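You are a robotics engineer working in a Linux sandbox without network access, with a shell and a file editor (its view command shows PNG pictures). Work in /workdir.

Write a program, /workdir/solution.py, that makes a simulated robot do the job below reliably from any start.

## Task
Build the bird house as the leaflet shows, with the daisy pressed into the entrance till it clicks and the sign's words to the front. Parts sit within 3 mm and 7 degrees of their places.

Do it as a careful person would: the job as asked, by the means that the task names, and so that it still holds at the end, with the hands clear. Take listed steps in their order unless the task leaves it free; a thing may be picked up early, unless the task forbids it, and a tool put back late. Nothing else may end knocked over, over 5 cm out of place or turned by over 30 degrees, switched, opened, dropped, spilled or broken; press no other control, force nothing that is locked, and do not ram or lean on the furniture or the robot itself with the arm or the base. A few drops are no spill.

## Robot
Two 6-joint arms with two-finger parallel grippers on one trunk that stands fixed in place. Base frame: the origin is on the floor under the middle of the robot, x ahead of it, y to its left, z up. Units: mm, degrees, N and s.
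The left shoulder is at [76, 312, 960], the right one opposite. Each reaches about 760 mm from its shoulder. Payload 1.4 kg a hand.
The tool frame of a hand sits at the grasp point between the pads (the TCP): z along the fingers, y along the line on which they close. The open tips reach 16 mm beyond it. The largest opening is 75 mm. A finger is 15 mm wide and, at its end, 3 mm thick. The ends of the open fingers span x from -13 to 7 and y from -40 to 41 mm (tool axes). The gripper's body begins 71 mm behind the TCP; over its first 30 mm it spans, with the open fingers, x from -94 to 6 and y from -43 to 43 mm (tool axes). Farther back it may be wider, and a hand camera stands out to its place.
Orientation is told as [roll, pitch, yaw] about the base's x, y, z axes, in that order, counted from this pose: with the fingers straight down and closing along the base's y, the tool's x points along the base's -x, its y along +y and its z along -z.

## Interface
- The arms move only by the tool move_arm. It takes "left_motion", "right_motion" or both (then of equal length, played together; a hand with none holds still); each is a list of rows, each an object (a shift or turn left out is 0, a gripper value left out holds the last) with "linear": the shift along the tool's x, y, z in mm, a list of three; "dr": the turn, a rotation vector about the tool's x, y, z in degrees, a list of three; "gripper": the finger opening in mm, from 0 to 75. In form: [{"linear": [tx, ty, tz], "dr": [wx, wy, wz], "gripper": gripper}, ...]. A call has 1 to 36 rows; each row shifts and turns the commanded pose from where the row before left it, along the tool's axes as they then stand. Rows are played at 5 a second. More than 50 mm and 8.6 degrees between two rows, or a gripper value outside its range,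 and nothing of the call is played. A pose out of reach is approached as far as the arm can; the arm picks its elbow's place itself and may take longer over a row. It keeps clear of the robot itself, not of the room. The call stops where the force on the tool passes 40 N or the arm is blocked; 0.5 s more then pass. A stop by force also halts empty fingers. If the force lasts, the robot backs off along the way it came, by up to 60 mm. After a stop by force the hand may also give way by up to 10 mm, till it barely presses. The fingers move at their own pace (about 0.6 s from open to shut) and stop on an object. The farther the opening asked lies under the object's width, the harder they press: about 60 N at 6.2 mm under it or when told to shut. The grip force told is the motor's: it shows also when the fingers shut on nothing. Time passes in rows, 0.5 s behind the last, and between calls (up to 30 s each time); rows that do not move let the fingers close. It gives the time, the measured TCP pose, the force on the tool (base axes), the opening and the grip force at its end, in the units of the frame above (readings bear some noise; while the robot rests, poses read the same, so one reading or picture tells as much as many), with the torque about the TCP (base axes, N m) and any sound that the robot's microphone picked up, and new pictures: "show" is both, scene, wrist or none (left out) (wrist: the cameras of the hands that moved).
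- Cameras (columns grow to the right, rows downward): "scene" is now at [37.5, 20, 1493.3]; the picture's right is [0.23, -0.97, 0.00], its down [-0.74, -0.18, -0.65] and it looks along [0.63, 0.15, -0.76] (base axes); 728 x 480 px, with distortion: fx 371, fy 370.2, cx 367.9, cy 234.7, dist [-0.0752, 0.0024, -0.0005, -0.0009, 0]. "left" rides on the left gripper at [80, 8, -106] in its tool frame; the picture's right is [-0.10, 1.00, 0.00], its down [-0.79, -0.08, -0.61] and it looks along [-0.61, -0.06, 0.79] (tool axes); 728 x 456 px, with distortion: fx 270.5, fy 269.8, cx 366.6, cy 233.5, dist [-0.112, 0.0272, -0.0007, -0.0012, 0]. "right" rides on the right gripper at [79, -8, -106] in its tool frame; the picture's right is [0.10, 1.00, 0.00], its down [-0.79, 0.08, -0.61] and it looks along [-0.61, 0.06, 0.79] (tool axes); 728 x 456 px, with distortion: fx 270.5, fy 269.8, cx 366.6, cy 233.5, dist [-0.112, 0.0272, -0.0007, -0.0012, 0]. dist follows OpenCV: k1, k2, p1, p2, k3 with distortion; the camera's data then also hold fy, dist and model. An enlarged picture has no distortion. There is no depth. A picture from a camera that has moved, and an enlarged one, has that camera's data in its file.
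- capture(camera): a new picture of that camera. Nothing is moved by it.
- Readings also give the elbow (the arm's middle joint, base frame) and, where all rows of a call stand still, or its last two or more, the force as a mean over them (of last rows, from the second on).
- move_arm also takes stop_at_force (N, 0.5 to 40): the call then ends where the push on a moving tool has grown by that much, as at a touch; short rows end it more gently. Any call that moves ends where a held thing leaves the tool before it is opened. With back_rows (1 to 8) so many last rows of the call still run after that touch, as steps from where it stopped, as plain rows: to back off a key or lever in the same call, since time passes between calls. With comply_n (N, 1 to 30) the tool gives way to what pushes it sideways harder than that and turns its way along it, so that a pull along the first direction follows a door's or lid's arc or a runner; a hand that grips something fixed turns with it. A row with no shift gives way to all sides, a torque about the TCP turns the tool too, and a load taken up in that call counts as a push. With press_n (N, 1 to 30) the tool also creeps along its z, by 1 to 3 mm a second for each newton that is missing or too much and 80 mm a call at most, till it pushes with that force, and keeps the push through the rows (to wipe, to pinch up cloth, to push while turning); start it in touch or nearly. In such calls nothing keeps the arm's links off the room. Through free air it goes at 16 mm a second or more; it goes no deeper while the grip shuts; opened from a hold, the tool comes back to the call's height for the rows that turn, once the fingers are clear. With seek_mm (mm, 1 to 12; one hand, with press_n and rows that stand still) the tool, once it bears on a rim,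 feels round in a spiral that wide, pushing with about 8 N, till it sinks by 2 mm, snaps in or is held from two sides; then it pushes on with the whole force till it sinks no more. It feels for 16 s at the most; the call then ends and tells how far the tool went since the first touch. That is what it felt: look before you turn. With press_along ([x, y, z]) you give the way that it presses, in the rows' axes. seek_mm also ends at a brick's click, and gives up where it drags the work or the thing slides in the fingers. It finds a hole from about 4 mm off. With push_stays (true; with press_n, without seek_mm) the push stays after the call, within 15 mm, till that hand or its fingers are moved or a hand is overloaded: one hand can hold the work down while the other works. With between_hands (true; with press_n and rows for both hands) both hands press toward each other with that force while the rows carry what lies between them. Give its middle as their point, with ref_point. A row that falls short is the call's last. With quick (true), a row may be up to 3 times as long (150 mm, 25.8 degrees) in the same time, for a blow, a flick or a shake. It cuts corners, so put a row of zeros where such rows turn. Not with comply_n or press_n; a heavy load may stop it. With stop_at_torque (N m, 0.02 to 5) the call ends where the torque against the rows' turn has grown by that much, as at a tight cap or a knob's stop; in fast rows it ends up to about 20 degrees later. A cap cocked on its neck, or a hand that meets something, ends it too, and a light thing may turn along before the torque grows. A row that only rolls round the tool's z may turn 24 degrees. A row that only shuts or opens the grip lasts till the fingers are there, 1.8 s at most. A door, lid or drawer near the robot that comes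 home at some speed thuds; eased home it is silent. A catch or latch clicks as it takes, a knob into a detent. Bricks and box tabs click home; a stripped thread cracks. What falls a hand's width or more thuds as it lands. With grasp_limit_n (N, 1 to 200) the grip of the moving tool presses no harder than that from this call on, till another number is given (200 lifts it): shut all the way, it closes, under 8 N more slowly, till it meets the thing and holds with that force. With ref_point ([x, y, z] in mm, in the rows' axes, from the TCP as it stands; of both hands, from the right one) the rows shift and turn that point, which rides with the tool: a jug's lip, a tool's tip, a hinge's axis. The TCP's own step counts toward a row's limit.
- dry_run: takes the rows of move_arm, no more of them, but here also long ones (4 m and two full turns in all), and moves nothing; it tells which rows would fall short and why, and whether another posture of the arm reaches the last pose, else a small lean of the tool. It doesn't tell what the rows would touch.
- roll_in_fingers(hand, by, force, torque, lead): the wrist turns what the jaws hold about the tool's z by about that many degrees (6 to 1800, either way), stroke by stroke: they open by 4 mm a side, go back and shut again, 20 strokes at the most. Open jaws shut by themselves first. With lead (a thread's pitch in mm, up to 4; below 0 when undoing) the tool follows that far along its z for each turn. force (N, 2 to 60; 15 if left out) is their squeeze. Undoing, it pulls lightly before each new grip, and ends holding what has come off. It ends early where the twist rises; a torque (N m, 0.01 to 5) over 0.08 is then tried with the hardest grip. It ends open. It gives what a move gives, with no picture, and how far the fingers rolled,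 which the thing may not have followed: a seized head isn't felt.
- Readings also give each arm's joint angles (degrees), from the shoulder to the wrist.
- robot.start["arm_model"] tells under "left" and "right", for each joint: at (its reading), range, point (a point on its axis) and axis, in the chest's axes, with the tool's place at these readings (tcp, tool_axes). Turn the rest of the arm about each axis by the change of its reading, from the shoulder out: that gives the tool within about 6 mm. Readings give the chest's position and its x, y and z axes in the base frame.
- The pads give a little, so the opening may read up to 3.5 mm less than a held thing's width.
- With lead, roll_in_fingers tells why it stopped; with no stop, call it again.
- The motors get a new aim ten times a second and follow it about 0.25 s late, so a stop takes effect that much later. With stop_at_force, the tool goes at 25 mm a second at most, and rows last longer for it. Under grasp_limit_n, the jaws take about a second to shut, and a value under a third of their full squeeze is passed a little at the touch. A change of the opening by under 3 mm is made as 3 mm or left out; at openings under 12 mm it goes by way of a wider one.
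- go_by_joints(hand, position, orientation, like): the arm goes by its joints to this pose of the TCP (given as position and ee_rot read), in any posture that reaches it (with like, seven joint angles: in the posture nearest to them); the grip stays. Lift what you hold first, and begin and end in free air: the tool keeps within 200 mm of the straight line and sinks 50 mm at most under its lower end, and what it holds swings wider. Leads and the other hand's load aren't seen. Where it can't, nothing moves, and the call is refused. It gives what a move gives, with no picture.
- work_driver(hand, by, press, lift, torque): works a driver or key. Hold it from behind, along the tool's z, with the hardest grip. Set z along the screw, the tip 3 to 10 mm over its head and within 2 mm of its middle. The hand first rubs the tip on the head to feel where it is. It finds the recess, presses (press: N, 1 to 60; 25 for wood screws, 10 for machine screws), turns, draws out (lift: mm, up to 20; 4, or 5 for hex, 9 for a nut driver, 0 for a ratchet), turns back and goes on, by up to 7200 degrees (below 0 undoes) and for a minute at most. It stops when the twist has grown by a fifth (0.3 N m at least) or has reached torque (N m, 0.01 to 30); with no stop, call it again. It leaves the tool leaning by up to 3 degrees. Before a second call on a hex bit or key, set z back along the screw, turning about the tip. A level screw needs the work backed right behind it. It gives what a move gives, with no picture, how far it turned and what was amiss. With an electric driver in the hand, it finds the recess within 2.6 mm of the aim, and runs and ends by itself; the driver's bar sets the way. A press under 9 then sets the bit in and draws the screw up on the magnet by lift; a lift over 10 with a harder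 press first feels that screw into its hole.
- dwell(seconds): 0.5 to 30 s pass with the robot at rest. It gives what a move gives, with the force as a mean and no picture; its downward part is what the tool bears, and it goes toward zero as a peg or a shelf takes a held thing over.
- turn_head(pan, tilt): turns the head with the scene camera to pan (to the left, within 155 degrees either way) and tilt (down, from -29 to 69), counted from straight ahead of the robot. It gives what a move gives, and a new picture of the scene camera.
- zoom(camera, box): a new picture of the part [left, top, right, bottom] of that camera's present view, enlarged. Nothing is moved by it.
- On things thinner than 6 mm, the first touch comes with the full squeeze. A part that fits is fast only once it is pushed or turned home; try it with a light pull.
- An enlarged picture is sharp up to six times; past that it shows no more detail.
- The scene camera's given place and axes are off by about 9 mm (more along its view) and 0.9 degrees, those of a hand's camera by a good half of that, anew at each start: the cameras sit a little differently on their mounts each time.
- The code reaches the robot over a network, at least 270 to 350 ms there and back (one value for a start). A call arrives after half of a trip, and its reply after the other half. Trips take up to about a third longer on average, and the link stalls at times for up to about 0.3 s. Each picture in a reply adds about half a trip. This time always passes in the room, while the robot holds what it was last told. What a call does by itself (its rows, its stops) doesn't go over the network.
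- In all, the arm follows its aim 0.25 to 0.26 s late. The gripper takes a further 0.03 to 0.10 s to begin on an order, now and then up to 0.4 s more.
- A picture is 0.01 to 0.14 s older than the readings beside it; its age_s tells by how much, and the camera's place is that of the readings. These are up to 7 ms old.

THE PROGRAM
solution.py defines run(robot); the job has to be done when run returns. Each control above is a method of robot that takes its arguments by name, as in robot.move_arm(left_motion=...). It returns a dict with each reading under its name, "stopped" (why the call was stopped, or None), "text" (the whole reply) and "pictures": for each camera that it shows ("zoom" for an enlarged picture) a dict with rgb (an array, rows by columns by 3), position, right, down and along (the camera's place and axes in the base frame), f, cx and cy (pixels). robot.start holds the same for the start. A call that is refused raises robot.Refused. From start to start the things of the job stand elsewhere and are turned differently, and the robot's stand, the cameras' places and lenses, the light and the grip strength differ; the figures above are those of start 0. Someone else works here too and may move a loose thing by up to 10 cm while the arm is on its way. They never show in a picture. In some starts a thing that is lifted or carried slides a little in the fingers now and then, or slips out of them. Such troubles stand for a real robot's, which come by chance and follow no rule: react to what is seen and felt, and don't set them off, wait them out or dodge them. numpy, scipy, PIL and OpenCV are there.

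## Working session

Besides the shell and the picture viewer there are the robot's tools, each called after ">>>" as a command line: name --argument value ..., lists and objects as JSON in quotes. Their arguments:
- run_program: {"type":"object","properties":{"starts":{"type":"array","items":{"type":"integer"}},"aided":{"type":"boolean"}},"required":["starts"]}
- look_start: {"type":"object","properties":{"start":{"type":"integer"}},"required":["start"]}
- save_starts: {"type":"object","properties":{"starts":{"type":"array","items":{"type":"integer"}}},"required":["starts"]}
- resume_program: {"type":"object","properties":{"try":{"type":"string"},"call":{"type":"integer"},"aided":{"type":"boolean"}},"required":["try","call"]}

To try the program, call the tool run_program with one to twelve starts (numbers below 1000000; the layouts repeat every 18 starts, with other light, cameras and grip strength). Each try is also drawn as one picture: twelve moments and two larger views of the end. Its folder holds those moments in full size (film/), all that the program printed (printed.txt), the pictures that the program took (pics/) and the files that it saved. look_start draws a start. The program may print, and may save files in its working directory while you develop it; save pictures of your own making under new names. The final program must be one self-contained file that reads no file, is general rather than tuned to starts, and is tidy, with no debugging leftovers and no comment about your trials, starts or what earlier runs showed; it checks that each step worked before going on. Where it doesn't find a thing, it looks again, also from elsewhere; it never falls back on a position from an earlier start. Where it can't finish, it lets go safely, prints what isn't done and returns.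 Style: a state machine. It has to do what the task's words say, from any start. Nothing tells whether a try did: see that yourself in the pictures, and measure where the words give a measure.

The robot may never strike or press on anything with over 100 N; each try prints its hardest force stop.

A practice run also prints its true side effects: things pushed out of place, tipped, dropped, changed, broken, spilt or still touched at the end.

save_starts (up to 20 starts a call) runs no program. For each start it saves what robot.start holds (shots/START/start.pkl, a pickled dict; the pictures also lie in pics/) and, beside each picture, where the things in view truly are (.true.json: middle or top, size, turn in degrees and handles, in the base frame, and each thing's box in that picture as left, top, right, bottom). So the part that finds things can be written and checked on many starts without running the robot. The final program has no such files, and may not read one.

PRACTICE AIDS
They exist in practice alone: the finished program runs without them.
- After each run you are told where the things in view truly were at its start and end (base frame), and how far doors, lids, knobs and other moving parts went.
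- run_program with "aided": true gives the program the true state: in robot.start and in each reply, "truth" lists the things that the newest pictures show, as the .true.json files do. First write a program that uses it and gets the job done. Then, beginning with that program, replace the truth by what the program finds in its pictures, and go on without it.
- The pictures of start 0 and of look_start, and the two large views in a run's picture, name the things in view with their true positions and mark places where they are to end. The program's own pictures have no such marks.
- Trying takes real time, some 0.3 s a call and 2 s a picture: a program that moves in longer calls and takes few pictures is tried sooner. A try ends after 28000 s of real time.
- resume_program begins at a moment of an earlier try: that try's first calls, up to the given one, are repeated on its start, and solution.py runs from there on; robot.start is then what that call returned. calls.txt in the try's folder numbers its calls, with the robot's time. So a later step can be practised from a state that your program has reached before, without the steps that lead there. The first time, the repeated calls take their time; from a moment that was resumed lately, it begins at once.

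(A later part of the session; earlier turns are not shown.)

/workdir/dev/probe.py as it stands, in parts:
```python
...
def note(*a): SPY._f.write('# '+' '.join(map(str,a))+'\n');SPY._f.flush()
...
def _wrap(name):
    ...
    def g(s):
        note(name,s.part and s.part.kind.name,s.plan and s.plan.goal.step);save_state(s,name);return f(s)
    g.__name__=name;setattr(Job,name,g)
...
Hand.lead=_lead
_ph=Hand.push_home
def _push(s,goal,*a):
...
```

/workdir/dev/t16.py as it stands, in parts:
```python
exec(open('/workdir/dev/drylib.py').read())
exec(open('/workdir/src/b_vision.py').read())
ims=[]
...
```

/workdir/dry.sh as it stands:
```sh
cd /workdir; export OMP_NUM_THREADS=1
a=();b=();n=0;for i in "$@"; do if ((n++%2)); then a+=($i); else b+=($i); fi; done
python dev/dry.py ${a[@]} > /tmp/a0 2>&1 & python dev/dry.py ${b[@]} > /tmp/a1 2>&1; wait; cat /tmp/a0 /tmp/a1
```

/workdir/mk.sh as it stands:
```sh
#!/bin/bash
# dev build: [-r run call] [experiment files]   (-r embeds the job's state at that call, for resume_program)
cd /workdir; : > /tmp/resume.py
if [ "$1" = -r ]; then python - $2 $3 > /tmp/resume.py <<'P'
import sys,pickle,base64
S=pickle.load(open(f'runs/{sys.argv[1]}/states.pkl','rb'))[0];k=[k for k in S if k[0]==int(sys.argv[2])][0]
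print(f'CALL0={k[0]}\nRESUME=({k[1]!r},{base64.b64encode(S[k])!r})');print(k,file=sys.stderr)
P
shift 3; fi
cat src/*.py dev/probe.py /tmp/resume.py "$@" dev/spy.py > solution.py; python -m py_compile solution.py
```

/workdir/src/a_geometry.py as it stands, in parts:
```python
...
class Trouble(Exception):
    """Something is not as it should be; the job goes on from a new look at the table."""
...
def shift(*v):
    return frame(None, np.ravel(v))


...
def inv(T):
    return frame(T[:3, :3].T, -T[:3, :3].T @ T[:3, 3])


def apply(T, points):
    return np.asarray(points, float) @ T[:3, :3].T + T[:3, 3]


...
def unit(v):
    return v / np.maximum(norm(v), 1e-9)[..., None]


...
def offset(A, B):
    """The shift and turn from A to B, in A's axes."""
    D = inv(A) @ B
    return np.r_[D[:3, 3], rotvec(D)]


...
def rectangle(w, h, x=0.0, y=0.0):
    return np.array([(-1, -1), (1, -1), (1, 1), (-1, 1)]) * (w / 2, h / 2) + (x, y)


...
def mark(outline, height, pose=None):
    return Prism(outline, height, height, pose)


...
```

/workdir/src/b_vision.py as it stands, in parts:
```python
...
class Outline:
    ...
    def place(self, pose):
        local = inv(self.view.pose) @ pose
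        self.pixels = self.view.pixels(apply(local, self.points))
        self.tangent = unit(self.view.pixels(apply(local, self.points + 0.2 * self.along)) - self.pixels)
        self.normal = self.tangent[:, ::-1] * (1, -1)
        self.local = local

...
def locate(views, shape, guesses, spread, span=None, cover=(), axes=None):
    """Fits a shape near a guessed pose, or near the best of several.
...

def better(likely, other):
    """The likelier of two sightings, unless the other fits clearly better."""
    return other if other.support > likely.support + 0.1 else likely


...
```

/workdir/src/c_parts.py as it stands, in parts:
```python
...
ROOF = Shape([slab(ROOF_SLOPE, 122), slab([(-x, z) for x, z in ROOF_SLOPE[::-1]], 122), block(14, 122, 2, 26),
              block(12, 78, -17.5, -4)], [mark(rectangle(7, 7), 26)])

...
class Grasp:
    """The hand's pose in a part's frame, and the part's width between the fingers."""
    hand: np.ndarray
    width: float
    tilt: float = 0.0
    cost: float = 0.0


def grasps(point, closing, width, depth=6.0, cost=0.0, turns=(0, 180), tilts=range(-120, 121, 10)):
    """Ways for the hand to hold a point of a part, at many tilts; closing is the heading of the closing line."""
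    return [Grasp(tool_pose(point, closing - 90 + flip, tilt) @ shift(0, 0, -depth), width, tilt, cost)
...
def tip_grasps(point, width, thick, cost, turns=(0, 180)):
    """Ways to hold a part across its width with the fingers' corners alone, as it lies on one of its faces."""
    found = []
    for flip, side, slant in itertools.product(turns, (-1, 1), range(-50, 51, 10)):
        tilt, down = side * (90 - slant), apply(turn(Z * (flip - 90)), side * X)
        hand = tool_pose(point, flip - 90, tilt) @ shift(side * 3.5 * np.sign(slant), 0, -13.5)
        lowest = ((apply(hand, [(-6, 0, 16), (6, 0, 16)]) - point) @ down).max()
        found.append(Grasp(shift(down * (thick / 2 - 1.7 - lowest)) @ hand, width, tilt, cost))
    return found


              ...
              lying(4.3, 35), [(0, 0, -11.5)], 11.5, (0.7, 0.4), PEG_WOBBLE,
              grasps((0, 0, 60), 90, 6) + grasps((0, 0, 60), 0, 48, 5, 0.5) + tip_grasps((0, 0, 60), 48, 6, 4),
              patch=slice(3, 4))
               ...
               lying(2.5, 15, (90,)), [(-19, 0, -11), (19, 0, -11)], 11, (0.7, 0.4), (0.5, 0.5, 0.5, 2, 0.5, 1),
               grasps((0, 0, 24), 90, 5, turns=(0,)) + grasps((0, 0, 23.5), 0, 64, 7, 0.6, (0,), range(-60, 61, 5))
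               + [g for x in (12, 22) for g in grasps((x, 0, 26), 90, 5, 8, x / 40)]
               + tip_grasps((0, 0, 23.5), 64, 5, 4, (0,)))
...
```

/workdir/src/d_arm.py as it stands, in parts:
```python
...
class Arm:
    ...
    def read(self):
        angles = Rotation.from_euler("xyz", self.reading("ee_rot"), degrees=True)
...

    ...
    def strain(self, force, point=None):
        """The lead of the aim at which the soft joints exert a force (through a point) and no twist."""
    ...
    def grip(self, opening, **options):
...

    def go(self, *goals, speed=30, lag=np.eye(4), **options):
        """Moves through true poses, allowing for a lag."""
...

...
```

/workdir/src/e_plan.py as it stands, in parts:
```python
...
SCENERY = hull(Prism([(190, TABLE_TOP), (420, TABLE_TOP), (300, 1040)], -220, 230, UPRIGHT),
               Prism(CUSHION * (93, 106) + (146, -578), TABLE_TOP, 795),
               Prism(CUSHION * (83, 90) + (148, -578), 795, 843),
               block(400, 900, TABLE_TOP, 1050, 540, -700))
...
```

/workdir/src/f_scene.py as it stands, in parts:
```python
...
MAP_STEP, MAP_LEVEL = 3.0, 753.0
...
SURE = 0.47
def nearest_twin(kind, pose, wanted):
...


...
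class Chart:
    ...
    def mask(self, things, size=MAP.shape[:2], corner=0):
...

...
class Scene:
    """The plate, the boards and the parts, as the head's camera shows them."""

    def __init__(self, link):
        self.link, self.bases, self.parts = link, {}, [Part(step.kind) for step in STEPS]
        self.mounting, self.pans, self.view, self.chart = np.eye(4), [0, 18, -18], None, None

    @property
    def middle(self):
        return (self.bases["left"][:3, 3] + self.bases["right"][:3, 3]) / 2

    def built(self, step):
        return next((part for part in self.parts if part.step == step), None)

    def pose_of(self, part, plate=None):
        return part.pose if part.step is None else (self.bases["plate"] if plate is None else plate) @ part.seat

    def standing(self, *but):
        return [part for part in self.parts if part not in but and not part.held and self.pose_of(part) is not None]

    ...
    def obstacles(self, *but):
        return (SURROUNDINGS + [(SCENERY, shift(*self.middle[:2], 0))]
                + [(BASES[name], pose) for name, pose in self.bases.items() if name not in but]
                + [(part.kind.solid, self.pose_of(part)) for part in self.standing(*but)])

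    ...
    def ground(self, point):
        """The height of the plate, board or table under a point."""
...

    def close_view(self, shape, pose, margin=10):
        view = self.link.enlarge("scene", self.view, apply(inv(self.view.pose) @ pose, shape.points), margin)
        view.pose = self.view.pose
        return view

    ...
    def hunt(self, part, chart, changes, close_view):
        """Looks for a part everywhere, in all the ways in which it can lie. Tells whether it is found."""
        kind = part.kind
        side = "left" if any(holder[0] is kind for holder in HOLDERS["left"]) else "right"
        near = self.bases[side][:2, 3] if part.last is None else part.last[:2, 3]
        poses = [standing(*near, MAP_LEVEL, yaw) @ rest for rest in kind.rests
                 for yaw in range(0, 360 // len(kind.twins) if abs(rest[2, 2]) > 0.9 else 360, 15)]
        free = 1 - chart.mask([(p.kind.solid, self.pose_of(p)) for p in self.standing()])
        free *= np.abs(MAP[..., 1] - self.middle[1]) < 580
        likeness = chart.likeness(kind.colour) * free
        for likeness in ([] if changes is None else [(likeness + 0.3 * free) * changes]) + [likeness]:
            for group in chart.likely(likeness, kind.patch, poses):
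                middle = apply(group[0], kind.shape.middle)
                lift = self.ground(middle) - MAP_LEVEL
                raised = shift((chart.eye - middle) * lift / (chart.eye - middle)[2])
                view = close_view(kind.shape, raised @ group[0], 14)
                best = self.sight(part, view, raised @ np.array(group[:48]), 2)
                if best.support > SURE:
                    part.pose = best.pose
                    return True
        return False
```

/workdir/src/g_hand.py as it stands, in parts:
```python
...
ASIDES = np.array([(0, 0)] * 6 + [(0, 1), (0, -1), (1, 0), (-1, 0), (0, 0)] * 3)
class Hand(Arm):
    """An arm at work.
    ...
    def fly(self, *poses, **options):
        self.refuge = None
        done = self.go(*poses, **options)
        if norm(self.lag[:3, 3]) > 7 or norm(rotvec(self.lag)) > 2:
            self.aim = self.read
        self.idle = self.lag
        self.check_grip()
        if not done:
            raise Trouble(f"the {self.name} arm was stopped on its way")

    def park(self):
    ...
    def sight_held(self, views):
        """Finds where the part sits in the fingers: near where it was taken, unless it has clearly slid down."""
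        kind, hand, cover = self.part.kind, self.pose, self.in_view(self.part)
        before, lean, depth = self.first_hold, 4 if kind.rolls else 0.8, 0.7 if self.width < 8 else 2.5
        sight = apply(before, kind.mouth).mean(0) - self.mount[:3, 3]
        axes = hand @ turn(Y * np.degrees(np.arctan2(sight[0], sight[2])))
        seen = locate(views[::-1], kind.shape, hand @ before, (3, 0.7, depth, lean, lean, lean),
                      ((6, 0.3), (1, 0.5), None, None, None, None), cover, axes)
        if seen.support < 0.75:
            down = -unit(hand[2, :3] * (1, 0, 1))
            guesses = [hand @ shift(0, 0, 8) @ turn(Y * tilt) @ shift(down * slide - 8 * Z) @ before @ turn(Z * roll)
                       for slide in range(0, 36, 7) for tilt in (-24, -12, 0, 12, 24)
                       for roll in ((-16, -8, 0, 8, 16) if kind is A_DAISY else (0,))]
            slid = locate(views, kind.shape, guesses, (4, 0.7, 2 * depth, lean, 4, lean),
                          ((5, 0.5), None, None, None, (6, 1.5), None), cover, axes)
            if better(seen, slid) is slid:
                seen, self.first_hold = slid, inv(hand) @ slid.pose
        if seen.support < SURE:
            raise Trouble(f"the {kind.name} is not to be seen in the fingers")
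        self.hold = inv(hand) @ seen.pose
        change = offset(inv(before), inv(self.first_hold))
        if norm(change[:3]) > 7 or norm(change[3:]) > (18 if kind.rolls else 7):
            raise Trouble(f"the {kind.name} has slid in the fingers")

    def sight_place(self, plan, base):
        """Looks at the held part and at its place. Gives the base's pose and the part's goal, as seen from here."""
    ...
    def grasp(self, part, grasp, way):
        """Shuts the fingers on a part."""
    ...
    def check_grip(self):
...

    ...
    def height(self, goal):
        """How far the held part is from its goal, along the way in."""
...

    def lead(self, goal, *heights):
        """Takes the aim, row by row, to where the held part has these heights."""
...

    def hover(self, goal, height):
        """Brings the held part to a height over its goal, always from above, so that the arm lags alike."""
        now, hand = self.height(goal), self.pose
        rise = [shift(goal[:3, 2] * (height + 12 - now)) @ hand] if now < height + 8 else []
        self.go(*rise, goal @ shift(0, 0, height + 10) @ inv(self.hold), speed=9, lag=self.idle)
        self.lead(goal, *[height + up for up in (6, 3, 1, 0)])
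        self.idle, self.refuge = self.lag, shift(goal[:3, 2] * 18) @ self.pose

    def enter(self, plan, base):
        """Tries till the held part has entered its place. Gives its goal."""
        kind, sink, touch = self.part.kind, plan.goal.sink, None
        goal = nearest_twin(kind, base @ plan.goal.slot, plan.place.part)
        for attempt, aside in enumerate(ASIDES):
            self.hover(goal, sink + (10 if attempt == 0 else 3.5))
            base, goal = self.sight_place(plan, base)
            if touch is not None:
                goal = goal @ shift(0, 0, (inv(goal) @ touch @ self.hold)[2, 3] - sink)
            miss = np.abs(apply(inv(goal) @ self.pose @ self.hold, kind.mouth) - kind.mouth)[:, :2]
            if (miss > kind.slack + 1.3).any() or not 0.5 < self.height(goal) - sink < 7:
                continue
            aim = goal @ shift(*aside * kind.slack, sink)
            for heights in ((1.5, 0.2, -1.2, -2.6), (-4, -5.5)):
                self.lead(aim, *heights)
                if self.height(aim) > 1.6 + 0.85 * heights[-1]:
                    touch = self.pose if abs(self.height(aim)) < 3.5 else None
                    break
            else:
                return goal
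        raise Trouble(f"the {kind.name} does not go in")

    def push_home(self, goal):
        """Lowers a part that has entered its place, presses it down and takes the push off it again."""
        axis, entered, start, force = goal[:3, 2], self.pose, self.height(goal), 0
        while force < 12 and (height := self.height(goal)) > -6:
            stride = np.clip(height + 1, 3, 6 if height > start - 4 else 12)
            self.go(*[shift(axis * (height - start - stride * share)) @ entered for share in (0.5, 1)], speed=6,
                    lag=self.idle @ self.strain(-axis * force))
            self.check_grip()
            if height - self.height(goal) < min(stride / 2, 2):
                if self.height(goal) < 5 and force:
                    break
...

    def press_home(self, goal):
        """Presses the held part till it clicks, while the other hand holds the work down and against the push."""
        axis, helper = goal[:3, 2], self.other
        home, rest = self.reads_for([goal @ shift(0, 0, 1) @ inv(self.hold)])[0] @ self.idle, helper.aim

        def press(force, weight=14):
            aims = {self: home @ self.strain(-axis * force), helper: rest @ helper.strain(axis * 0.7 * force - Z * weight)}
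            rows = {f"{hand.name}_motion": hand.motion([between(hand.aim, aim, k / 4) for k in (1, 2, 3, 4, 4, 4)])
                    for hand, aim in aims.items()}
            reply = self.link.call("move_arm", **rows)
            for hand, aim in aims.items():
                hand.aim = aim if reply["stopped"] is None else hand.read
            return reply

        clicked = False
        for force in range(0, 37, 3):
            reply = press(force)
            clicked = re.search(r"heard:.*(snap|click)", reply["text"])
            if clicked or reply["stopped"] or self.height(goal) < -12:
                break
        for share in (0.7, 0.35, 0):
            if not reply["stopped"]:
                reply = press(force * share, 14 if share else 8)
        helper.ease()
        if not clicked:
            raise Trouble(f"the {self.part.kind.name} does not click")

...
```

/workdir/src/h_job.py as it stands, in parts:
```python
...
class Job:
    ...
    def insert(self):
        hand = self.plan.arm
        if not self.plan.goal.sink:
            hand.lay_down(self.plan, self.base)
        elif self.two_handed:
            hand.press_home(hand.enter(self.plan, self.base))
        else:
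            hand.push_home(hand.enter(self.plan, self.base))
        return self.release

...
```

View /workdir/dev/v.png

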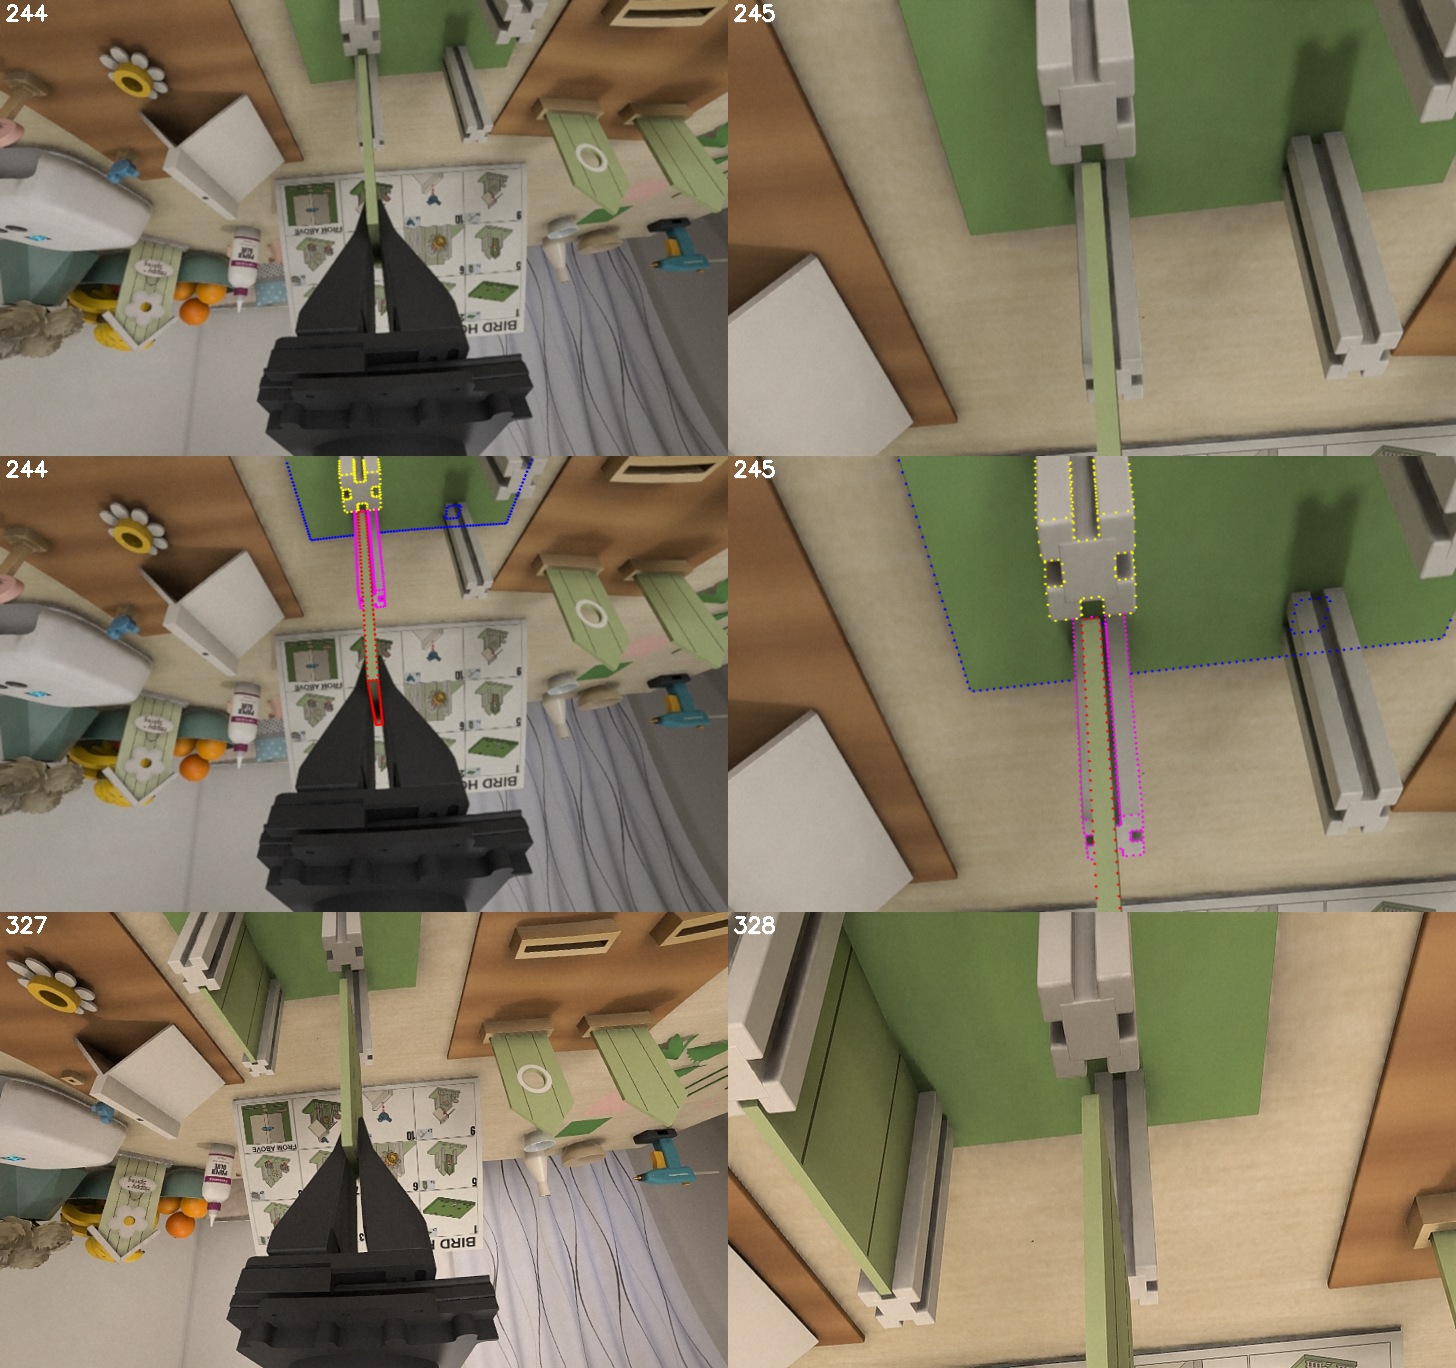

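```bash
cd /workdir && python - <<'E'
p='src/g_hand.py';s=open(p).read()
old=s[s.index("        seen = locate(views[::-1], kind.shape, hand @ before, (3, 0.7"):s.index("        if seen.support < 0.75:\n            down")]
s=s.replace(old,'''        seen = better(*[locate(order, kind.shape, hand @ before, (1 + reach / 3, 0.7, depth, lean, lean, lean),
                               ((reach, 0.3), (1, 0.25), None, None, None, None), cover, axes)
                        for order, reach in ((views, 1.5), (views[::-1], 6))], 0.04)
''')
a=s.index("    def hover(self, goal, height):");b=s.index("    def press_home(")
s=s[:a]+'''    def hover(self, goal, height):
        """Brings the held part to a height over its goal, always from above, so that the arm lags alike.

        Tells whether it hangs free there.
        """
        now, hand = self.height(goal), self.pose
        rise = [shift(goal[:3, 2] * (height + 12 - now)) @ hand] if now < height + 8 else []
        self.go(*rise, goal @ shift(0, 0, height + 10) @ inv(self.hold), speed=9, lag=self.idle)
        self.lead(goal, *[height + up for up in (6, 3, 1, 0)])
        self.refuge = shift(goal[:3, 2] * 18) @ self.pose
        if (now := self.height(goal)) > height + 3.5:
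            self.lead(goal, height - 2, height - 4)
            if self.height(goal) > now - 1.2:
                return False
        self.idle = self.lag
        return True

    def felt(self, goal, sink, touches):
        """Moves a goal to the height at which the held part has touched its rim.

        It moves by turns along the way in and along the line of sight, about which a picture tells least.
        """
        if not touches:
            return goal
        excess = max((inv(goal) @ touch @ self.hold)[2, 3] for touch in touches[-2:]) - sink
        way = axis = goal[:3, 2]
        if len(touches) % 2 == 0 and abs(excess) < 4.5:
            sight = unit(apply(self.pose @ self.hold, self.part.kind.mouth).mean(0) - (self.pose @ self.mount)[:3, 3])
            way = axis + 20 * (sight @ axis) * sight
        return shift(way * excess / (way @ axis)) @ goal

    def enter(self, plan, base):
        """Tries till the held part has entered its place. Gives its goal."""
        kind, sink, touches = self.part.kind, plan.goal.sink, []
        seen = nearest_twin(kind, base @ plan.goal.slot, plan.place.part)
        for attempt, aside in enumerate(ASIDES):
            if not self.hover(self.felt(seen, sink, touches), sink + (10 if attempt == 0 else 3.5)):
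                touches.append(self.pose)
                continue
            base, seen = self.sight_place(plan, base)
            goal = self.felt(seen, sink, touches)
            miss = np.abs(apply(inv(goal) @ self.pose @ self.hold, kind.mouth) - kind.mouth)[:, :2]
            if (miss > kind.slack + 1.3).any() or not 0.5 < self.height(goal) - sink < 7:
                continue
            aim = goal @ shift(*aside * kind.slack, sink)
            for heights in ((1.5, 0.2, -1.2, -2.6), (-4, -5.5)):
                self.lead(aim, *heights)
                if self.height(aim) > 1.6 + 0.85 * heights[-1]:
                    touches.append(self.pose)
                    break
            else:
                return goal
        raise Trouble(f"the {kind.name} does not go in")

    def push_home(self, goal, sink):
        """Lowers a part that has entered its place, presses it down and takes the push off it again."""
        axis, entered, start, force = goal[:3, 2], self.pose, self.height(goal), 0
        while force < 12 and (height := self.height(goal)) > -8:
            stride = np.clip(height + 1, 3, 6 if height > start - 4 else 12)
            self.go(*[shift(axis * (height - start - stride * share)) @ entered for share in (0.5, 1)], speed=6,
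                    lag=self.idle @ self.strain(-axis * force))
            self.check_grip()
            if height - self.height(goal) < min(stride / 2, 2):
                if self.height(goal) < 5 and force:
                    break
                force += 4
        home = -7 < self.height(goal) < 0.45 * sink
        self.go(shift(axis * 2) @ self.pose, speed=6, lag=self.idle)
        if not home:
            raise Trouble(f"the {self.part.kind.name} sticks on its way in")

'''+s[b:]
s=s.replace('''        self.idle = self.lag
        self.grip(0)
''','''        self.idle = self.lag
        if grasp.low:
            self.go(shift(0, 0, -4) @ hand, speed=3, lag=self.idle)
        self.grip(0)
''')
open(p,'w').write(s)

p='src/b_vision.py';s=open(p).read()
s=s.replace("def better(likely, other):","def better(likely, other, margin=0.1):").replace("likely.support + 0.1 else","likely.support + margin else")
open(p,'w').write(s)

p='src/h_job.py';s=open(p).read()
s=s.replace("hand.push_home(hand.enter(self.plan, self.base))","hand.push_home(hand.enter(self.plan, self.base), self.plan.goal.sink)")
open(p,'w').write(s)

p='src/c_parts.py';s=open(p).read()
s=s.replace('''    """The hand's pose in a part's frame, and the part's width between the fingers."""''','''    """The hand's pose in a part's frame, and the part's width between the fingers; low ones touch the table."""''')
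s=s.replace('''    cost: float = 0.0


def grasps''','''    cost: float = 0.0
    low: bool = False


def grasps''')
s=s.replace("@ hand, width, tilt, cost))\n    return found","@ hand, width, tilt, cost, True))\n    return found")
s=s.replace("grasps((0, 0, 60), 90, 6) + grasps((0, 0, 60), 0, 48, 5, 0.5)","grasps((0, 0, 60), 90, 6, 6, 1) + grasps((0, 0, 60), 0, 48, 5)")
s=s.replace('''grasps((0, 0, 24), 90, 5, turns=(0,)) + grasps((0, 0, 23.5), 0, 64, 7, 0.6, (0,), range(-60, 61, 5))
               + [g for x in (12, 22) for g in grasps((x, 0, 26), 90, 5, 8, x / 40)]''','''grasps((0, 0, 24), 90, 5, 6, 0.5, (0,)) + grasps((0, 0, 23.5), 0, 64, 7, 0, (0,), range(-60, 61, 5))
               + [g for x in (12, 22) for g in grasps((x, 0, 26), 90, 5, 8, 0.5 + x / 40)]''')
s=s.replace("[mark(rectangle(7, 7), 26)]","[mark(rectangle(6.4, 6.4), 26)]")
open(p,'w').write(s)

p='src/f_scene.py';s=open(p).read()
s=s.replace('''        free = 1 - chart.mask([(p.kind.solid, self.pose_of(p)) for p in self.standing()])
''','''        free = 1 - chart.mask([(p.kind.solid, self.pose_of(p)) for p in self.standing()] + [self.scenery])
''')
s=s.replace('''                middle = apply(group[0], kind.shape.middle)
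                lift = self.ground(middle) - MAP_LEVEL
                raised = shift((chart.eye - middle) * lift / (chart.eye - middle)[2])
                view = close_view(kind.shape, raised @ group[0], 14)
                best = self.sight(part, view, raised @ np.array(group[:48]), 2)
                if best.support > SURE:
''','''                guesses = [self.grounded(kind, pose, chart.eye) for pose in group[:48]]
                view = close_view(kind.shape, guesses[0], 14)
                best = self.sight(part, view, guesses, 0.3)
                best = better(self.sight(part, view, self.grounded(kind, best.pose, chart.eye), 0.3),
                              self.sight(part, view, guesses, 4))
                if best.support > SURE:
''')
s=s.replace('''    def close_view(self''','''    def grounded(self, kind, pose, eye):
        """The pose, shifted along the line of sight till the part rests on what is under it."""
        points = apply(pose, kind.shape.points)
        lowest = points[:, 2].min()
        foot = points[points[:, 2] < lowest + 1].mean(0)
        return shift((eye - foot) * (self.ground(foot) - lowest) / (eye - foot)[2]) @ pose

    def close_view(self''')
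s=s.replace('''    def built(self, step):''','''    @property
    def scenery(self):
        return SCENERY, shift(*self.middle[:2], 0)

    def built(self, step):''')
s=s.replace("SURROUNDINGS + [(SCENERY, shift(*self.middle[:2], 0))]","SURROUNDINGS + [self.scenery]")
open(p,'w').write(s)

p='dev/probe.py';s=open(p).read()
s=s.replace('''_ph=Hand.push_home''','''_fl=Hand.felt
def _felt(s,goal,sink,touches):
    g=_fl(s,goal,sink,touches)
    if touches: note('  felt',str(offset(goal,g)[:3].round(1).tolist()).replace(' ',''))
    return g
Hand.felt=_felt
_ph=Hand.push_home''')
open(p,'w').write(s)
E
cat dev/drylib.py dev/dry.py; ls shots | tr '\n' ' '
```

```text
# kinematic dry run of the whole job: perfect arms, perfect vision
exec(open('/workdir/dev/off.py').read())
import types,traceback
class DryRobot:
    Refused=RuntimeError
    def __init__(s,i):
        s.start=start(i);s.state=dict(s.start);s.n=0;s.rows=0
        s.ch={h:Chain(s.start['arm_model'][h],np.array(s.start['chest position'])) for h in('left','right')}
        s.T={h:frame(Rotation.from_euler('xyz',s.start[h+'_ee_rot'],degrees=True).as_matrix(),s.start[h+'_position'])@DOWN for h in s.ch}
        s.width={'left':0,'right':0}
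    def move_arm(s,**k):
        s.n+=1;s.state=dict(s.state,stopped=None,text='')
        for h in s.ch:
            rows=k.get(h+'_motion',[]);s.rows+=len(rows);assert len(rows)<=36
            for r in rows:
                assert norm(r['linear'])<50 and norm(r['dr'])<8.6,r
                s.T[h]=s.T[h]@nudge(np.r_[r['linear'],r['dr']])
                if 'gripper' in r: s.state[h+'_finger_gap']=max(r['gripper'],s.width[h]-1)
            if rows:
                q,m=s.ch[h].solve(s.T[h]);assert m[0]<1 and s.ch[h].room(q)[0]>-1,('reach',m,q)
                s.state.update({h+'_position':s.T[h][:3,3].copy(),h+'_ee_rot':Rotation.from_matrix((s.T[h]@DOWN)[:3,:3]).as_euler('xyz',degrees=True),h+'_joint angles':np.insert(q[0],2,0)})
        return s.state
    def dwell(s,**k): return s.state
class SPY: _n=0
def locate(views,shape,g,*a,**k): return Sighting(np.reshape(g,(-1,4,4))[0],0.9,100)
Hand.view=lambda s,*a,**k:types.SimpleNamespace(pose=s.pose)
Hand.calibrate=lambda s:True
Scene.close_view=lambda s,*a,**k:None
Hand.push_home=Hand.press_home=lambda s,goal:s.go(goal@inv(s.hold))
_g=Hand.grasp
def _grasp(s,part,grasp,way,*a,**k):
    s.link.robot.width[s.name]=grasp.width;OUT.append(f'{part.kind.name[:3]}:{s.name[0].upper()}{grasp.width:.0f}/{grasp.tilt}');return _g(s,part,grasp,way,*a,**k)
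Hand.grasp=_grasp
_s=Hand.shove
def _shove(s,*a):
    _s(s,*a);OUT[-1]+=f'(turn>{yaw_of(s.scene.bases["plate"]):.0f})'
Hand.shove=_shove
_t=Hand.travel
def _travel(s,*a,**k):
    try: return _t(s,*a,**k)
    except Trouble: OUT.append('NOWAY@'+traceback.extract_stack()[-2].name);raise
Hand.travel=_travel
def dry(i,edit=None):
    global OUT
    OUT=[];r=DryRobot(i);job=Job(r);sc=job.scene;P,BL,BR,parts=layout(i)
    if not any(k is A_BIRD for k,_ in parts): parts.append((A_BIRD,BR@shift(100,85,12)))
    if not any(k is A_ROOF for k,_ in parts): parts.append((A_ROOF,BR@shift(-45,80,66)))
    if not any(k is A_DAISY for k,_ in parts): parts.append((A_DAISY,BR@shift(-30,-30,9)))
    def survey():
        if not sc.bases:
            sc.bases.update(plate=P,left=BL,right=BR)
            for p in sc.parts: p.pose=parts.pop([k is p.kind for k,_ in parts].index(True))[1]
            if edit: edit(sc)
    sc.survey=survey;t=time.time()
    globals()['print']=lambda *a,**k:OUT.append(str(a[0])) if isinstance(a[0],str) and a[0].endswith('.') else None
    try: job.run(job.survey)
    except Exception: OUT.append(traceback.format_exc(limit=-3))
    del globals()['print']
    print(i,f'{time.time()-t:.0f}s calls={r.n} rows={r.rows} built={sum(p.step is not None for p in sc.parts)}',' '.join(OUT),flush=True)

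OUT=[]
def setup(i,upto):
    r=DryRobot(i);job=Job(r);sc=job.scene;P,BL,BR,parts=layout(i)
    if not any(k is A_BIRD for k,_ in parts): parts.append((A_BIRD,BR@shift(100,85,12)))
    if not any(k is A_ROOF for k,_ in parts): parts.append((A_ROOF,BR@shift(-45,80,66)))
    if not any(k is A_DAISY for k,_ in parts): parts.append((A_DAISY,BR@shift(-30,-30,9)))
    sc.bases.update(plate=standing(*P[:3,3],-90),left=BL,right=BR);sc.bases['plate']=sc.home()
    for n,p in enumerate(sc.parts):
        p.pose=parts.pop([k is p.kind for k,_ in parts].index(True))[1]
        if n<upto: p.step,p.seat=n,STEPS[n].slot
    sc.survey=lambda:None;job.unready=[]
    for h in job.hands: h.fly(h.parked)
    return job
def names(found):
    d={}
    for g,w in found.items(): d.setdefault((round(g.width),round(float(apply(g.hand,(0,0,0))[0]/4)) if g.width<10 else 0,round(yaw_of(g.hand@turn(Z*90))/90)%4),[]).append(g.tilt)
    return {k:sorted(v) for k,v in d.items()}
PATIENCE=9
exec(open('/workdir/dev/drylib.py').read())
for i in sys.argv[1:]: dry(int(i))
0 1 10 11 12 13 14 15 16 17 2 3 4 5 6 7 8 9 
```

```bash
cd /workdir && sed -i 's/Hand.push_home=Hand.press_home=lambda s,goal:/Hand.push_home=Hand.press_home=lambda s,goal,*a:/' dev/drylib.py && sed -i 's/self.first_hold = inv(hand) @ slid.pose/&/' src/g_hand.py && time bash dry.sh 0 1 2 3 7 8 | cut -c1-400
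```

```text
1 48s calls=310 rows=2836 built=14 pos:L20/20 pos:R20/30(turn>-90) pos:L20/20 pos:L20/30 pos:L20/30 sid:L4/30 sid:L4/30 pla:L71/30 ent:L4/30 dai:R30/-10 ent:L4/70 sig:R48/50 fen:R5/40 fen:L64/40 fen:R5/30 roo:R14/40 bir:R53/80 bir:L53/40 The bird house is built.
3 30s calls=294 rows=2743 built=14 pos:L20/20 pos:L20/20(turn>-90) pos:R20/40 pos:L20/20 pos:L20/20 sid:L4/30 sid:L4/30 pla:L71/30 ent:L4/30 dai:R30/-20 ent:L4/70 sig:R6/10 fen:R5/30 fen:R64/40 fen:R5/30 roo:R14/30 bir:R53/30 The bird house is built.
8 35s calls=297 rows=2741 built=14 pos:L20/30 pos:L20/30(turn>-125) pos:L20/30(turn>-90) pos:L20/30(turn>-90) pos:L20/30 pos:L20/30 pos:L20/30 sid:L4/30 sid:L4/30 pla:L71/40 ent:L71/40 dai:R30/-10 ent:L4/70 sig:R48/50 fen:R64/40 fen:R64/40 roo:R14/50 bir:R14/50 The bird house is built.
0 27s calls=274 rows=2533 built=14 pos:L20/20 pos:L20/30(turn>-90) pos:L20/30 pos:L20/30 pos:L20/30 sid:L4/30 sid:L4/30 pla:L71/30 ent:L71/30 dai:R30/-10 ent:L4/70 sig:R48/50 fen:R64/40 fen:R64/35 roo:R14/40 bir:R53/40 The bird house is built.
2 38s calls=301 rows=2718 built=14 pos:L20/30 pos:L20/30(turn>-90) pos:L20/30(turn>-90) pos:L20/30 pos:L20/30 pos:L20/30 sid:L4/30 sid:L4/30 pla:L71/40 ent:L71/30 dai:R30/-10 ent:L4/70 sig:R48/50 fen:L64/40 fen:R64/40 roo:R14/50 bir:R14/50 bir:L14/50 The bird house is built.
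7 59s calls=302 rows=2910 built=14 pos:L20/30 pos:R20/30(turn>-90) pos:R20/30(turn>-90) pos:L20/40 pos:L20/30 pos:L20/30 sid:L4/40 sid:L4/30 pla:L71/50 ent:L71/40 dai:R30/-20 ent:L4/70 sig:R48/50 fen:R64/40 fen:R64/35 roo:R14/30 bir:R53/50 bir:R14/40 The bird house is built.
real	2m5.437s
user	3m56.882s
sys	0m0.281s
```

```bash
cd /workdir && python - <<'E'
p='dev/probe.py';s=open(p).read()
s=s.replace("note(name,s.part and s.part.kind.name,s.plan and s.plan.goal.step);","note(name,s.part and s.part.kind.name,s.plan and s.plan.goal.step,*([f'{s.plan.arm.name[0].upper()}{s.plan.grasp.width:.0f}/{s.plan.grasp.tilt}'] if s.plan else []));")
s+="PATIENCE=12\n"
open(p,'w').write(s)
E
./mk.sh
```

```text
(no output)
```

>>> run_program --starts '[1,3,7,8]'

```text
start 1: the program ran to its end; ended at 1399 s after 761 calls; force stops 0; side effects: none; picture: runs/025_start1/film.png
truly, at the start (base frame, mm): lawn plate middle [385.0, 25.0, 758.0], turned -6.0 degrees; corner post middle [282.0, 452.0, 812.0], turned -88.0 degrees; corner post middle [284.0, 382.0, 812.0], turned -88.0 degrees; corner post middle [287.0, 312.0, 812.0], turned -88.0 degrees; corner post middle [290.0, 242.0, 812.0], turned -88.0 degrees; side wall middle [373.0, 415.0, 806.0], turned -88.0 degrees; side wall middle [378.0, 286.0, 806.0], turned -88.0 degrees; plain gable middle [483.0, 420.0, 833.0], turned -88.0 degrees; entrance gable middle [488.0, 290.0, 833.0], turned -88.0 degrees; pitched roof middle [490.0, -195.0, 802.0], turned -89.0 degrees; picket fence middle [299.0, -159.0, 782.0], turned -89.0 degrees; picket fence middle [302.0, -259.0, 782.0], turned -89.0 degrees; garden sign middle [384.0, -337.0, 800.0], turned -89.0 degrees; wooden bird middle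 [458.0, -357.0, 763.0], turned 107.0 degrees; daisy ring middle [386.0, -142.0, 768.0], turned -2.0 degrees; roof board middle [411.0, -241.0, 759.0], turned -89.0 degrees
truly, at the end (base frame, mm): lawn plate middle [427.0, 63.0, 758.0], turned -89.0 degrees; corner post middle [408.0, 21.0, 811.0], turned -178.0 degrees; corner post middle [490.0, 107.0, 811.0], turned -178.0 degrees; corner post middle [406.0, 105.0, 811.0], turned -89.0 degrees; plain gable middle [492.0, 65.0, 843.0], turned 92.0 degrees; entrance gable middle [407.0, 62.0, 843.0], turned -88.0 degrees; pitched roof middle [452.0, 64.0, 900.0], turned -88.0 degrees; picket fence middle [358.0, 121.0, 780.0], turned -89.0 degrees; picket fence middle [360.0, 2.0, 780.0], turned -88.0 degrees; garden sign middle [379.0, 135.0, 798.0], turned -89.0 degrees; wooden bird middle [452.0, 65.0, 957.0], turned -88.0 degrees; daisy ring middle [402.0, 62.0, 850.0], turned -88.0 degrees; art brush middle [240.0, -540.0, 755.0], turned -90.0 degrees; gel swatch tile middle [340.0, -540.0, 751.0], turned -90.0 degrees; gel swatch tile middle [340.0, -450.0, 751.0], turned -90.0 degrees; gel pot lid middle [350.0, -680.0, 783.0], turned -90.0 degrees
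truly, parts that move: thirty second key slides from 0 (shut) to 2 (open) mm: -0 at the start, -0 to -0 on the way, -0 at the end; sixty second key slides from 0 (shut) to 2 (open) mm: -0 at the start, -0 to -0 on the way, -0 at the end
The bird house is built.
cpu 115.49436027 calls 761 t 1396.6

start 3: the program ran to its end; ended at 789 s after 399 calls; force stops 0; side effects: none; picture: runs/025_start3/film.png
truly, at the start (base frame, mm): lawn plate middle [331.0, 16.0, 758.0], turned -99.0 degrees; corner post middle [224.0, 416.0, 812.0], turned -92.0 degrees; corner post middle [221.0, 346.0, 812.0], turned -92.0 degrees; corner post middle [218.0, 276.0, 812.0], turned -92.0 degrees; corner post middle [216.0, 206.0, 812.0], turned -92.0 degrees; side wall middle [312.0, 372.0, 806.0], turned -92.0 degrees; side wall middle [307.0, 242.0, 806.0], turned -92.0 degrees; plain gable middle [422.0, 368.0, 833.0], turned -92.0 degrees; entrance gable middle [417.0, 238.0, 833.0], turned -92.0 degrees; pitched roof middle [436.0, -233.0, 802.0], turned -96.0 degrees; picket fence middle [252.0, -172.0, 782.0], turned -96.0 degrees; picket fence middle [241.0, -271.0, 782.0], turned -96.0 degrees; garden sign middle [311.0, -360.0, 800.0], turned -96.0 degrees; wooden bird middle [425.0, -376.0, 779.0], turned -96.0 degrees; daisy ring middle [325.0, -214.0, 768.0], turned 32.0 degrees; roof board middle [352.0, -269.0, 759.0], turned -96.0 degrees
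truly, at the end (base frame, mm): lawn plate middle [406.0, 19.0, 758.0], turned -92.0 degrees; corner post middle [224.0, 416.0, 812.0], turned -92.0 degrees; corner post middle [221.0, 346.0, 812.0], turned -92.0 degrees; corner post middle [218.0, 276.0, 812.0], turned -92.0 degrees; corner post middle [387.0, 62.0, 811.0], turned -91.0 degrees; side wall middle [312.0, 372.0, 806.0], turned -92.0 degrees; side wall middle [307.0, 242.0, 806.0], turned -92.0 degrees; plain gable middle [422.0, 368.0, 833.0], turned -92.0 degrees; entrance gable middle [417.0, 238.0, 833.0], turned -92.0 degrees; pitched roof middle [436.0, -233.0, 802.0], turned -96.0 degrees; picket fence middle [252.0, -172.0, 782.0], turned -96.0 degrees; picket fence middle [241.0, -271.0, 782.0], turned -96.0 degrees; garden sign middle [311.0, -360.0, 800.0], turned -96.0 degrees; wooden bird middle [425.0, -376.0, 779.0], turned -96.0 degrees; daisy ring middle [325.0, -214.0, 768.0], turned 32.0 degrees; art brush middle [190.0, -590.0, 755.0], turned -90.0 degrees
truly, parts that move: thirty second key slides from 0 (shut) to 2 (open) mm: -0 at the start, -0 to -0 on the way, -0 at the end
Not done: post, post, post, side wall, side wall, plain gable, entrance gable, daisy, sign, fence, fence, roof, bird
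cpu 36.844407757 calls 399 t 788.9

start 7: the program ran to its end; ended at 783 s after 393 calls; force stops 0; side effects: none; picture: runs/025_start7/film.png
truly, at the start (base frame, mm): lawn plate middle [478.0, -51.0, 758.0], turned -11.0 degrees; corner post middle [381.0, 350.0, 812.0], turned -89.0 degrees; corner post middle [382.0, 280.0, 812.0], turned -89.0 degrees; corner post middle [383.0, 210.0, 812.0], turned -89.0 degrees; corner post middle [384.0, 140.0, 812.0], turned -89.0 degrees; side wall middle [472.0, 311.0, 806.0], turned -89.0 degrees; side wall middle [473.0, 181.0, 806.0], turned -89.0 degrees; plain gable middle [582.0, 312.0, 833.0], turned -89.0 degrees; entrance gable middle [583.0, 182.0, 833.0], turned -89.0 degrees; pitched roof middle [575.0, -300.0, 802.0], turned -90.0 degrees; picket fence middle [385.0, -260.0, 782.0], turned -90.0 degrees; picket fence middle [385.0, -360.0, 782.0], turned -90.0 degrees; garden sign middle [465.0, -440.0, 800.0], turned -90.0 degrees; wooden bird middle [650.0, -454.0, 772.0], turned 34.0 degrees; daisy ring middle [350.0, -466.0, 768.0], turned -155.0 degrees; roof board middle [495.0, -345.0, 759.0], turned -90.0 degrees
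truly, at the end (base frame, mm): lawn plate middle [438.0, -45.0, 758.0], turned -88.0 degrees; corner post middle [419.0, -87.0, 811.0], turned -178.0 degrees; corner post middle [500.0, 0.0, 811.0], turned -89.0 degrees; corner post middle [504.0, -84.0, 811.0], turned -179.0 degrees; corner post middle [416.0, -3.0, 811.0], turned -178.0 degrees; side wall middle [461.0, -85.0, 816.0], turned 2.0 degrees; side wall middle [458.0, -2.0, 816.0], turned 3.0 degrees; plain gable middle [473.0, 46.0, 843.0], turned -87.0 degrees; entrance gable middle [583.0, 182.0, 833.0], turned -89.0 degrees; pitched roof middle [575.0, -300.0, 802.0], turned -90.0 degrees; picket fence middle [385.0, -260.0, 782.0], turned -90.0 degrees; picket fence middle [385.0, -360.0, 782.0], turned -90.0 degrees; garden sign middle [465.0, -440.0, 800.0], turned -90.0 degrees; wooden bird middle [650.0, -454.0, 772.0], turned 34.0 degrees; daisy ring middle [350.0, -466.0, 768.0], turned -155.0 degrees; art brush middle [340.0, -640.0, 755.0], turned -90.0 degrees
Setback: the plate or board is not where it was.
   at call 333
Setback: the plate or board is not where it was.
   at call 342
Setback: the plate or board is not where it was.
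   at call 351
Setback: the plate or board is not where it was.
   at call 360
Setback: the plate or board is not where it was.
   at call 369
Setback: the plate or board is not where it was.
   at call 378
Setback: the plate or board is not where it was.
   at call 387
Not done: plain gable, entrance gable, daisy, sign, fence, fence, roof, bird
cpu 45.976401392 calls 393 t 782.7

start 8: the program ran to its end; ended at 1473 s after 627 calls; force stops 0; side effects: house daisy is still touched; picture: runs/025_start8/film.png
truly, at the start (base frame, mm): lawn plate middle [533.0, 44.0, 758.0], turned 106.0 degrees; corner post middle [436.0, 457.0, 812.0], turned -86.0 degrees; corner post middle [440.0, 387.0, 812.0], turned -86.0 degrees; corner post middle [445.0, 317.0, 812.0], turned -86.0 degrees; corner post middle [449.0, 247.0, 812.0], turned -86.0 degrees; side wall middle [528.0, 423.0, 806.0], turned -86.0 degrees; side wall middle [536.0, 293.0, 806.0], turned -86.0 degrees; plain gable middle [638.0, 429.0, 833.0], turned -86.0 degrees; entrance gable middle [646.0, 300.0, 833.0], turned -86.0 degrees; pitched roof middle [625.0, -200.0, 802.0], turned -90.0 degrees; picket fence middle [435.0, -160.0, 782.0], turned -90.0 degrees; picket fence middle [435.0, -260.0, 782.0], turned -90.0 degrees; garden sign middle [515.0, -340.0, 800.0], turned -90.0 degrees; wooden bird middle [702.0, -363.0, 772.0], turned -160.0 degrees; daisy ring middle [505.0, -170.0, 768.0], turned -90.0 degrees; art brush middle [390.0, -540.0, 755.0], turned -90.0 degrees
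truly, at the end (base frame, mm): lawn plate middle [481.0, 58.0, 758.0], turned -93.0 degrees; corner post middle [464.0, 101.0, 811.0], turned -92.0 degrees; corner post middle [548.0, 98.0, 811.0], turned -93.0 degrees; corner post middle [543.0, 14.0, 811.0], turned -94.0 degrees; corner post middle [459.0, 18.0, 811.0], turned 88.0 degrees; side wall middle [506.0, 99.0, 816.0], turned 177.0 degrees; side wall middle [502.0, 15.0, 816.0], turned -3.0 degrees; plain gable middle [546.0, 56.0, 843.0], turned -93.0 degrees; entrance gable middle [461.0, 60.0, 843.0], turned -93.0 degrees; pitched roof middle [625.0, -200.0, 802.0], turned -90.0 degrees; picket fence middle [435.0, -160.0, 782.0], turned -90.0 degrees; picket fence middle [435.0, -260.0, 782.0], turned -90.0 degrees; garden sign middle [515.0, -340.0, 800.0], turned -90.0 degrees; wooden bird middle [702.0, -363.0, 772.0], turned -160.0 degrees; daisy ring middle [182.0, -531.0, 993.0], turned 102.0 degrees; art brush middle [390.0, -540.0, 755.0], turned -90.0 degrees
truly, parts that move: thirty second key slides from 0 (shut) to 2 (open) mm: -0 at the start, -0 to -0 on the way, -0 at the end
Setback: the right arm was stopped on its way.
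   at call 499
Setback: the right arm was stopped on its way.
   at call 519
Setback: the right arm was stopped on its way.
   at call 539
Setback: the right arm was stopped on its way.
   at call 557
Setback: the right arm was stopped on its way.
   at call 578
Setback: the right arm was stopped on its way.
   at call 599
Setback: the right arm was stopped on its way.
   at call 621
While letting go: the right arm finds no clear way.
Not done: daisy, sign, fence, fence, roof, bird
cpu 254.190455059 calls 627 t 1473.0
```

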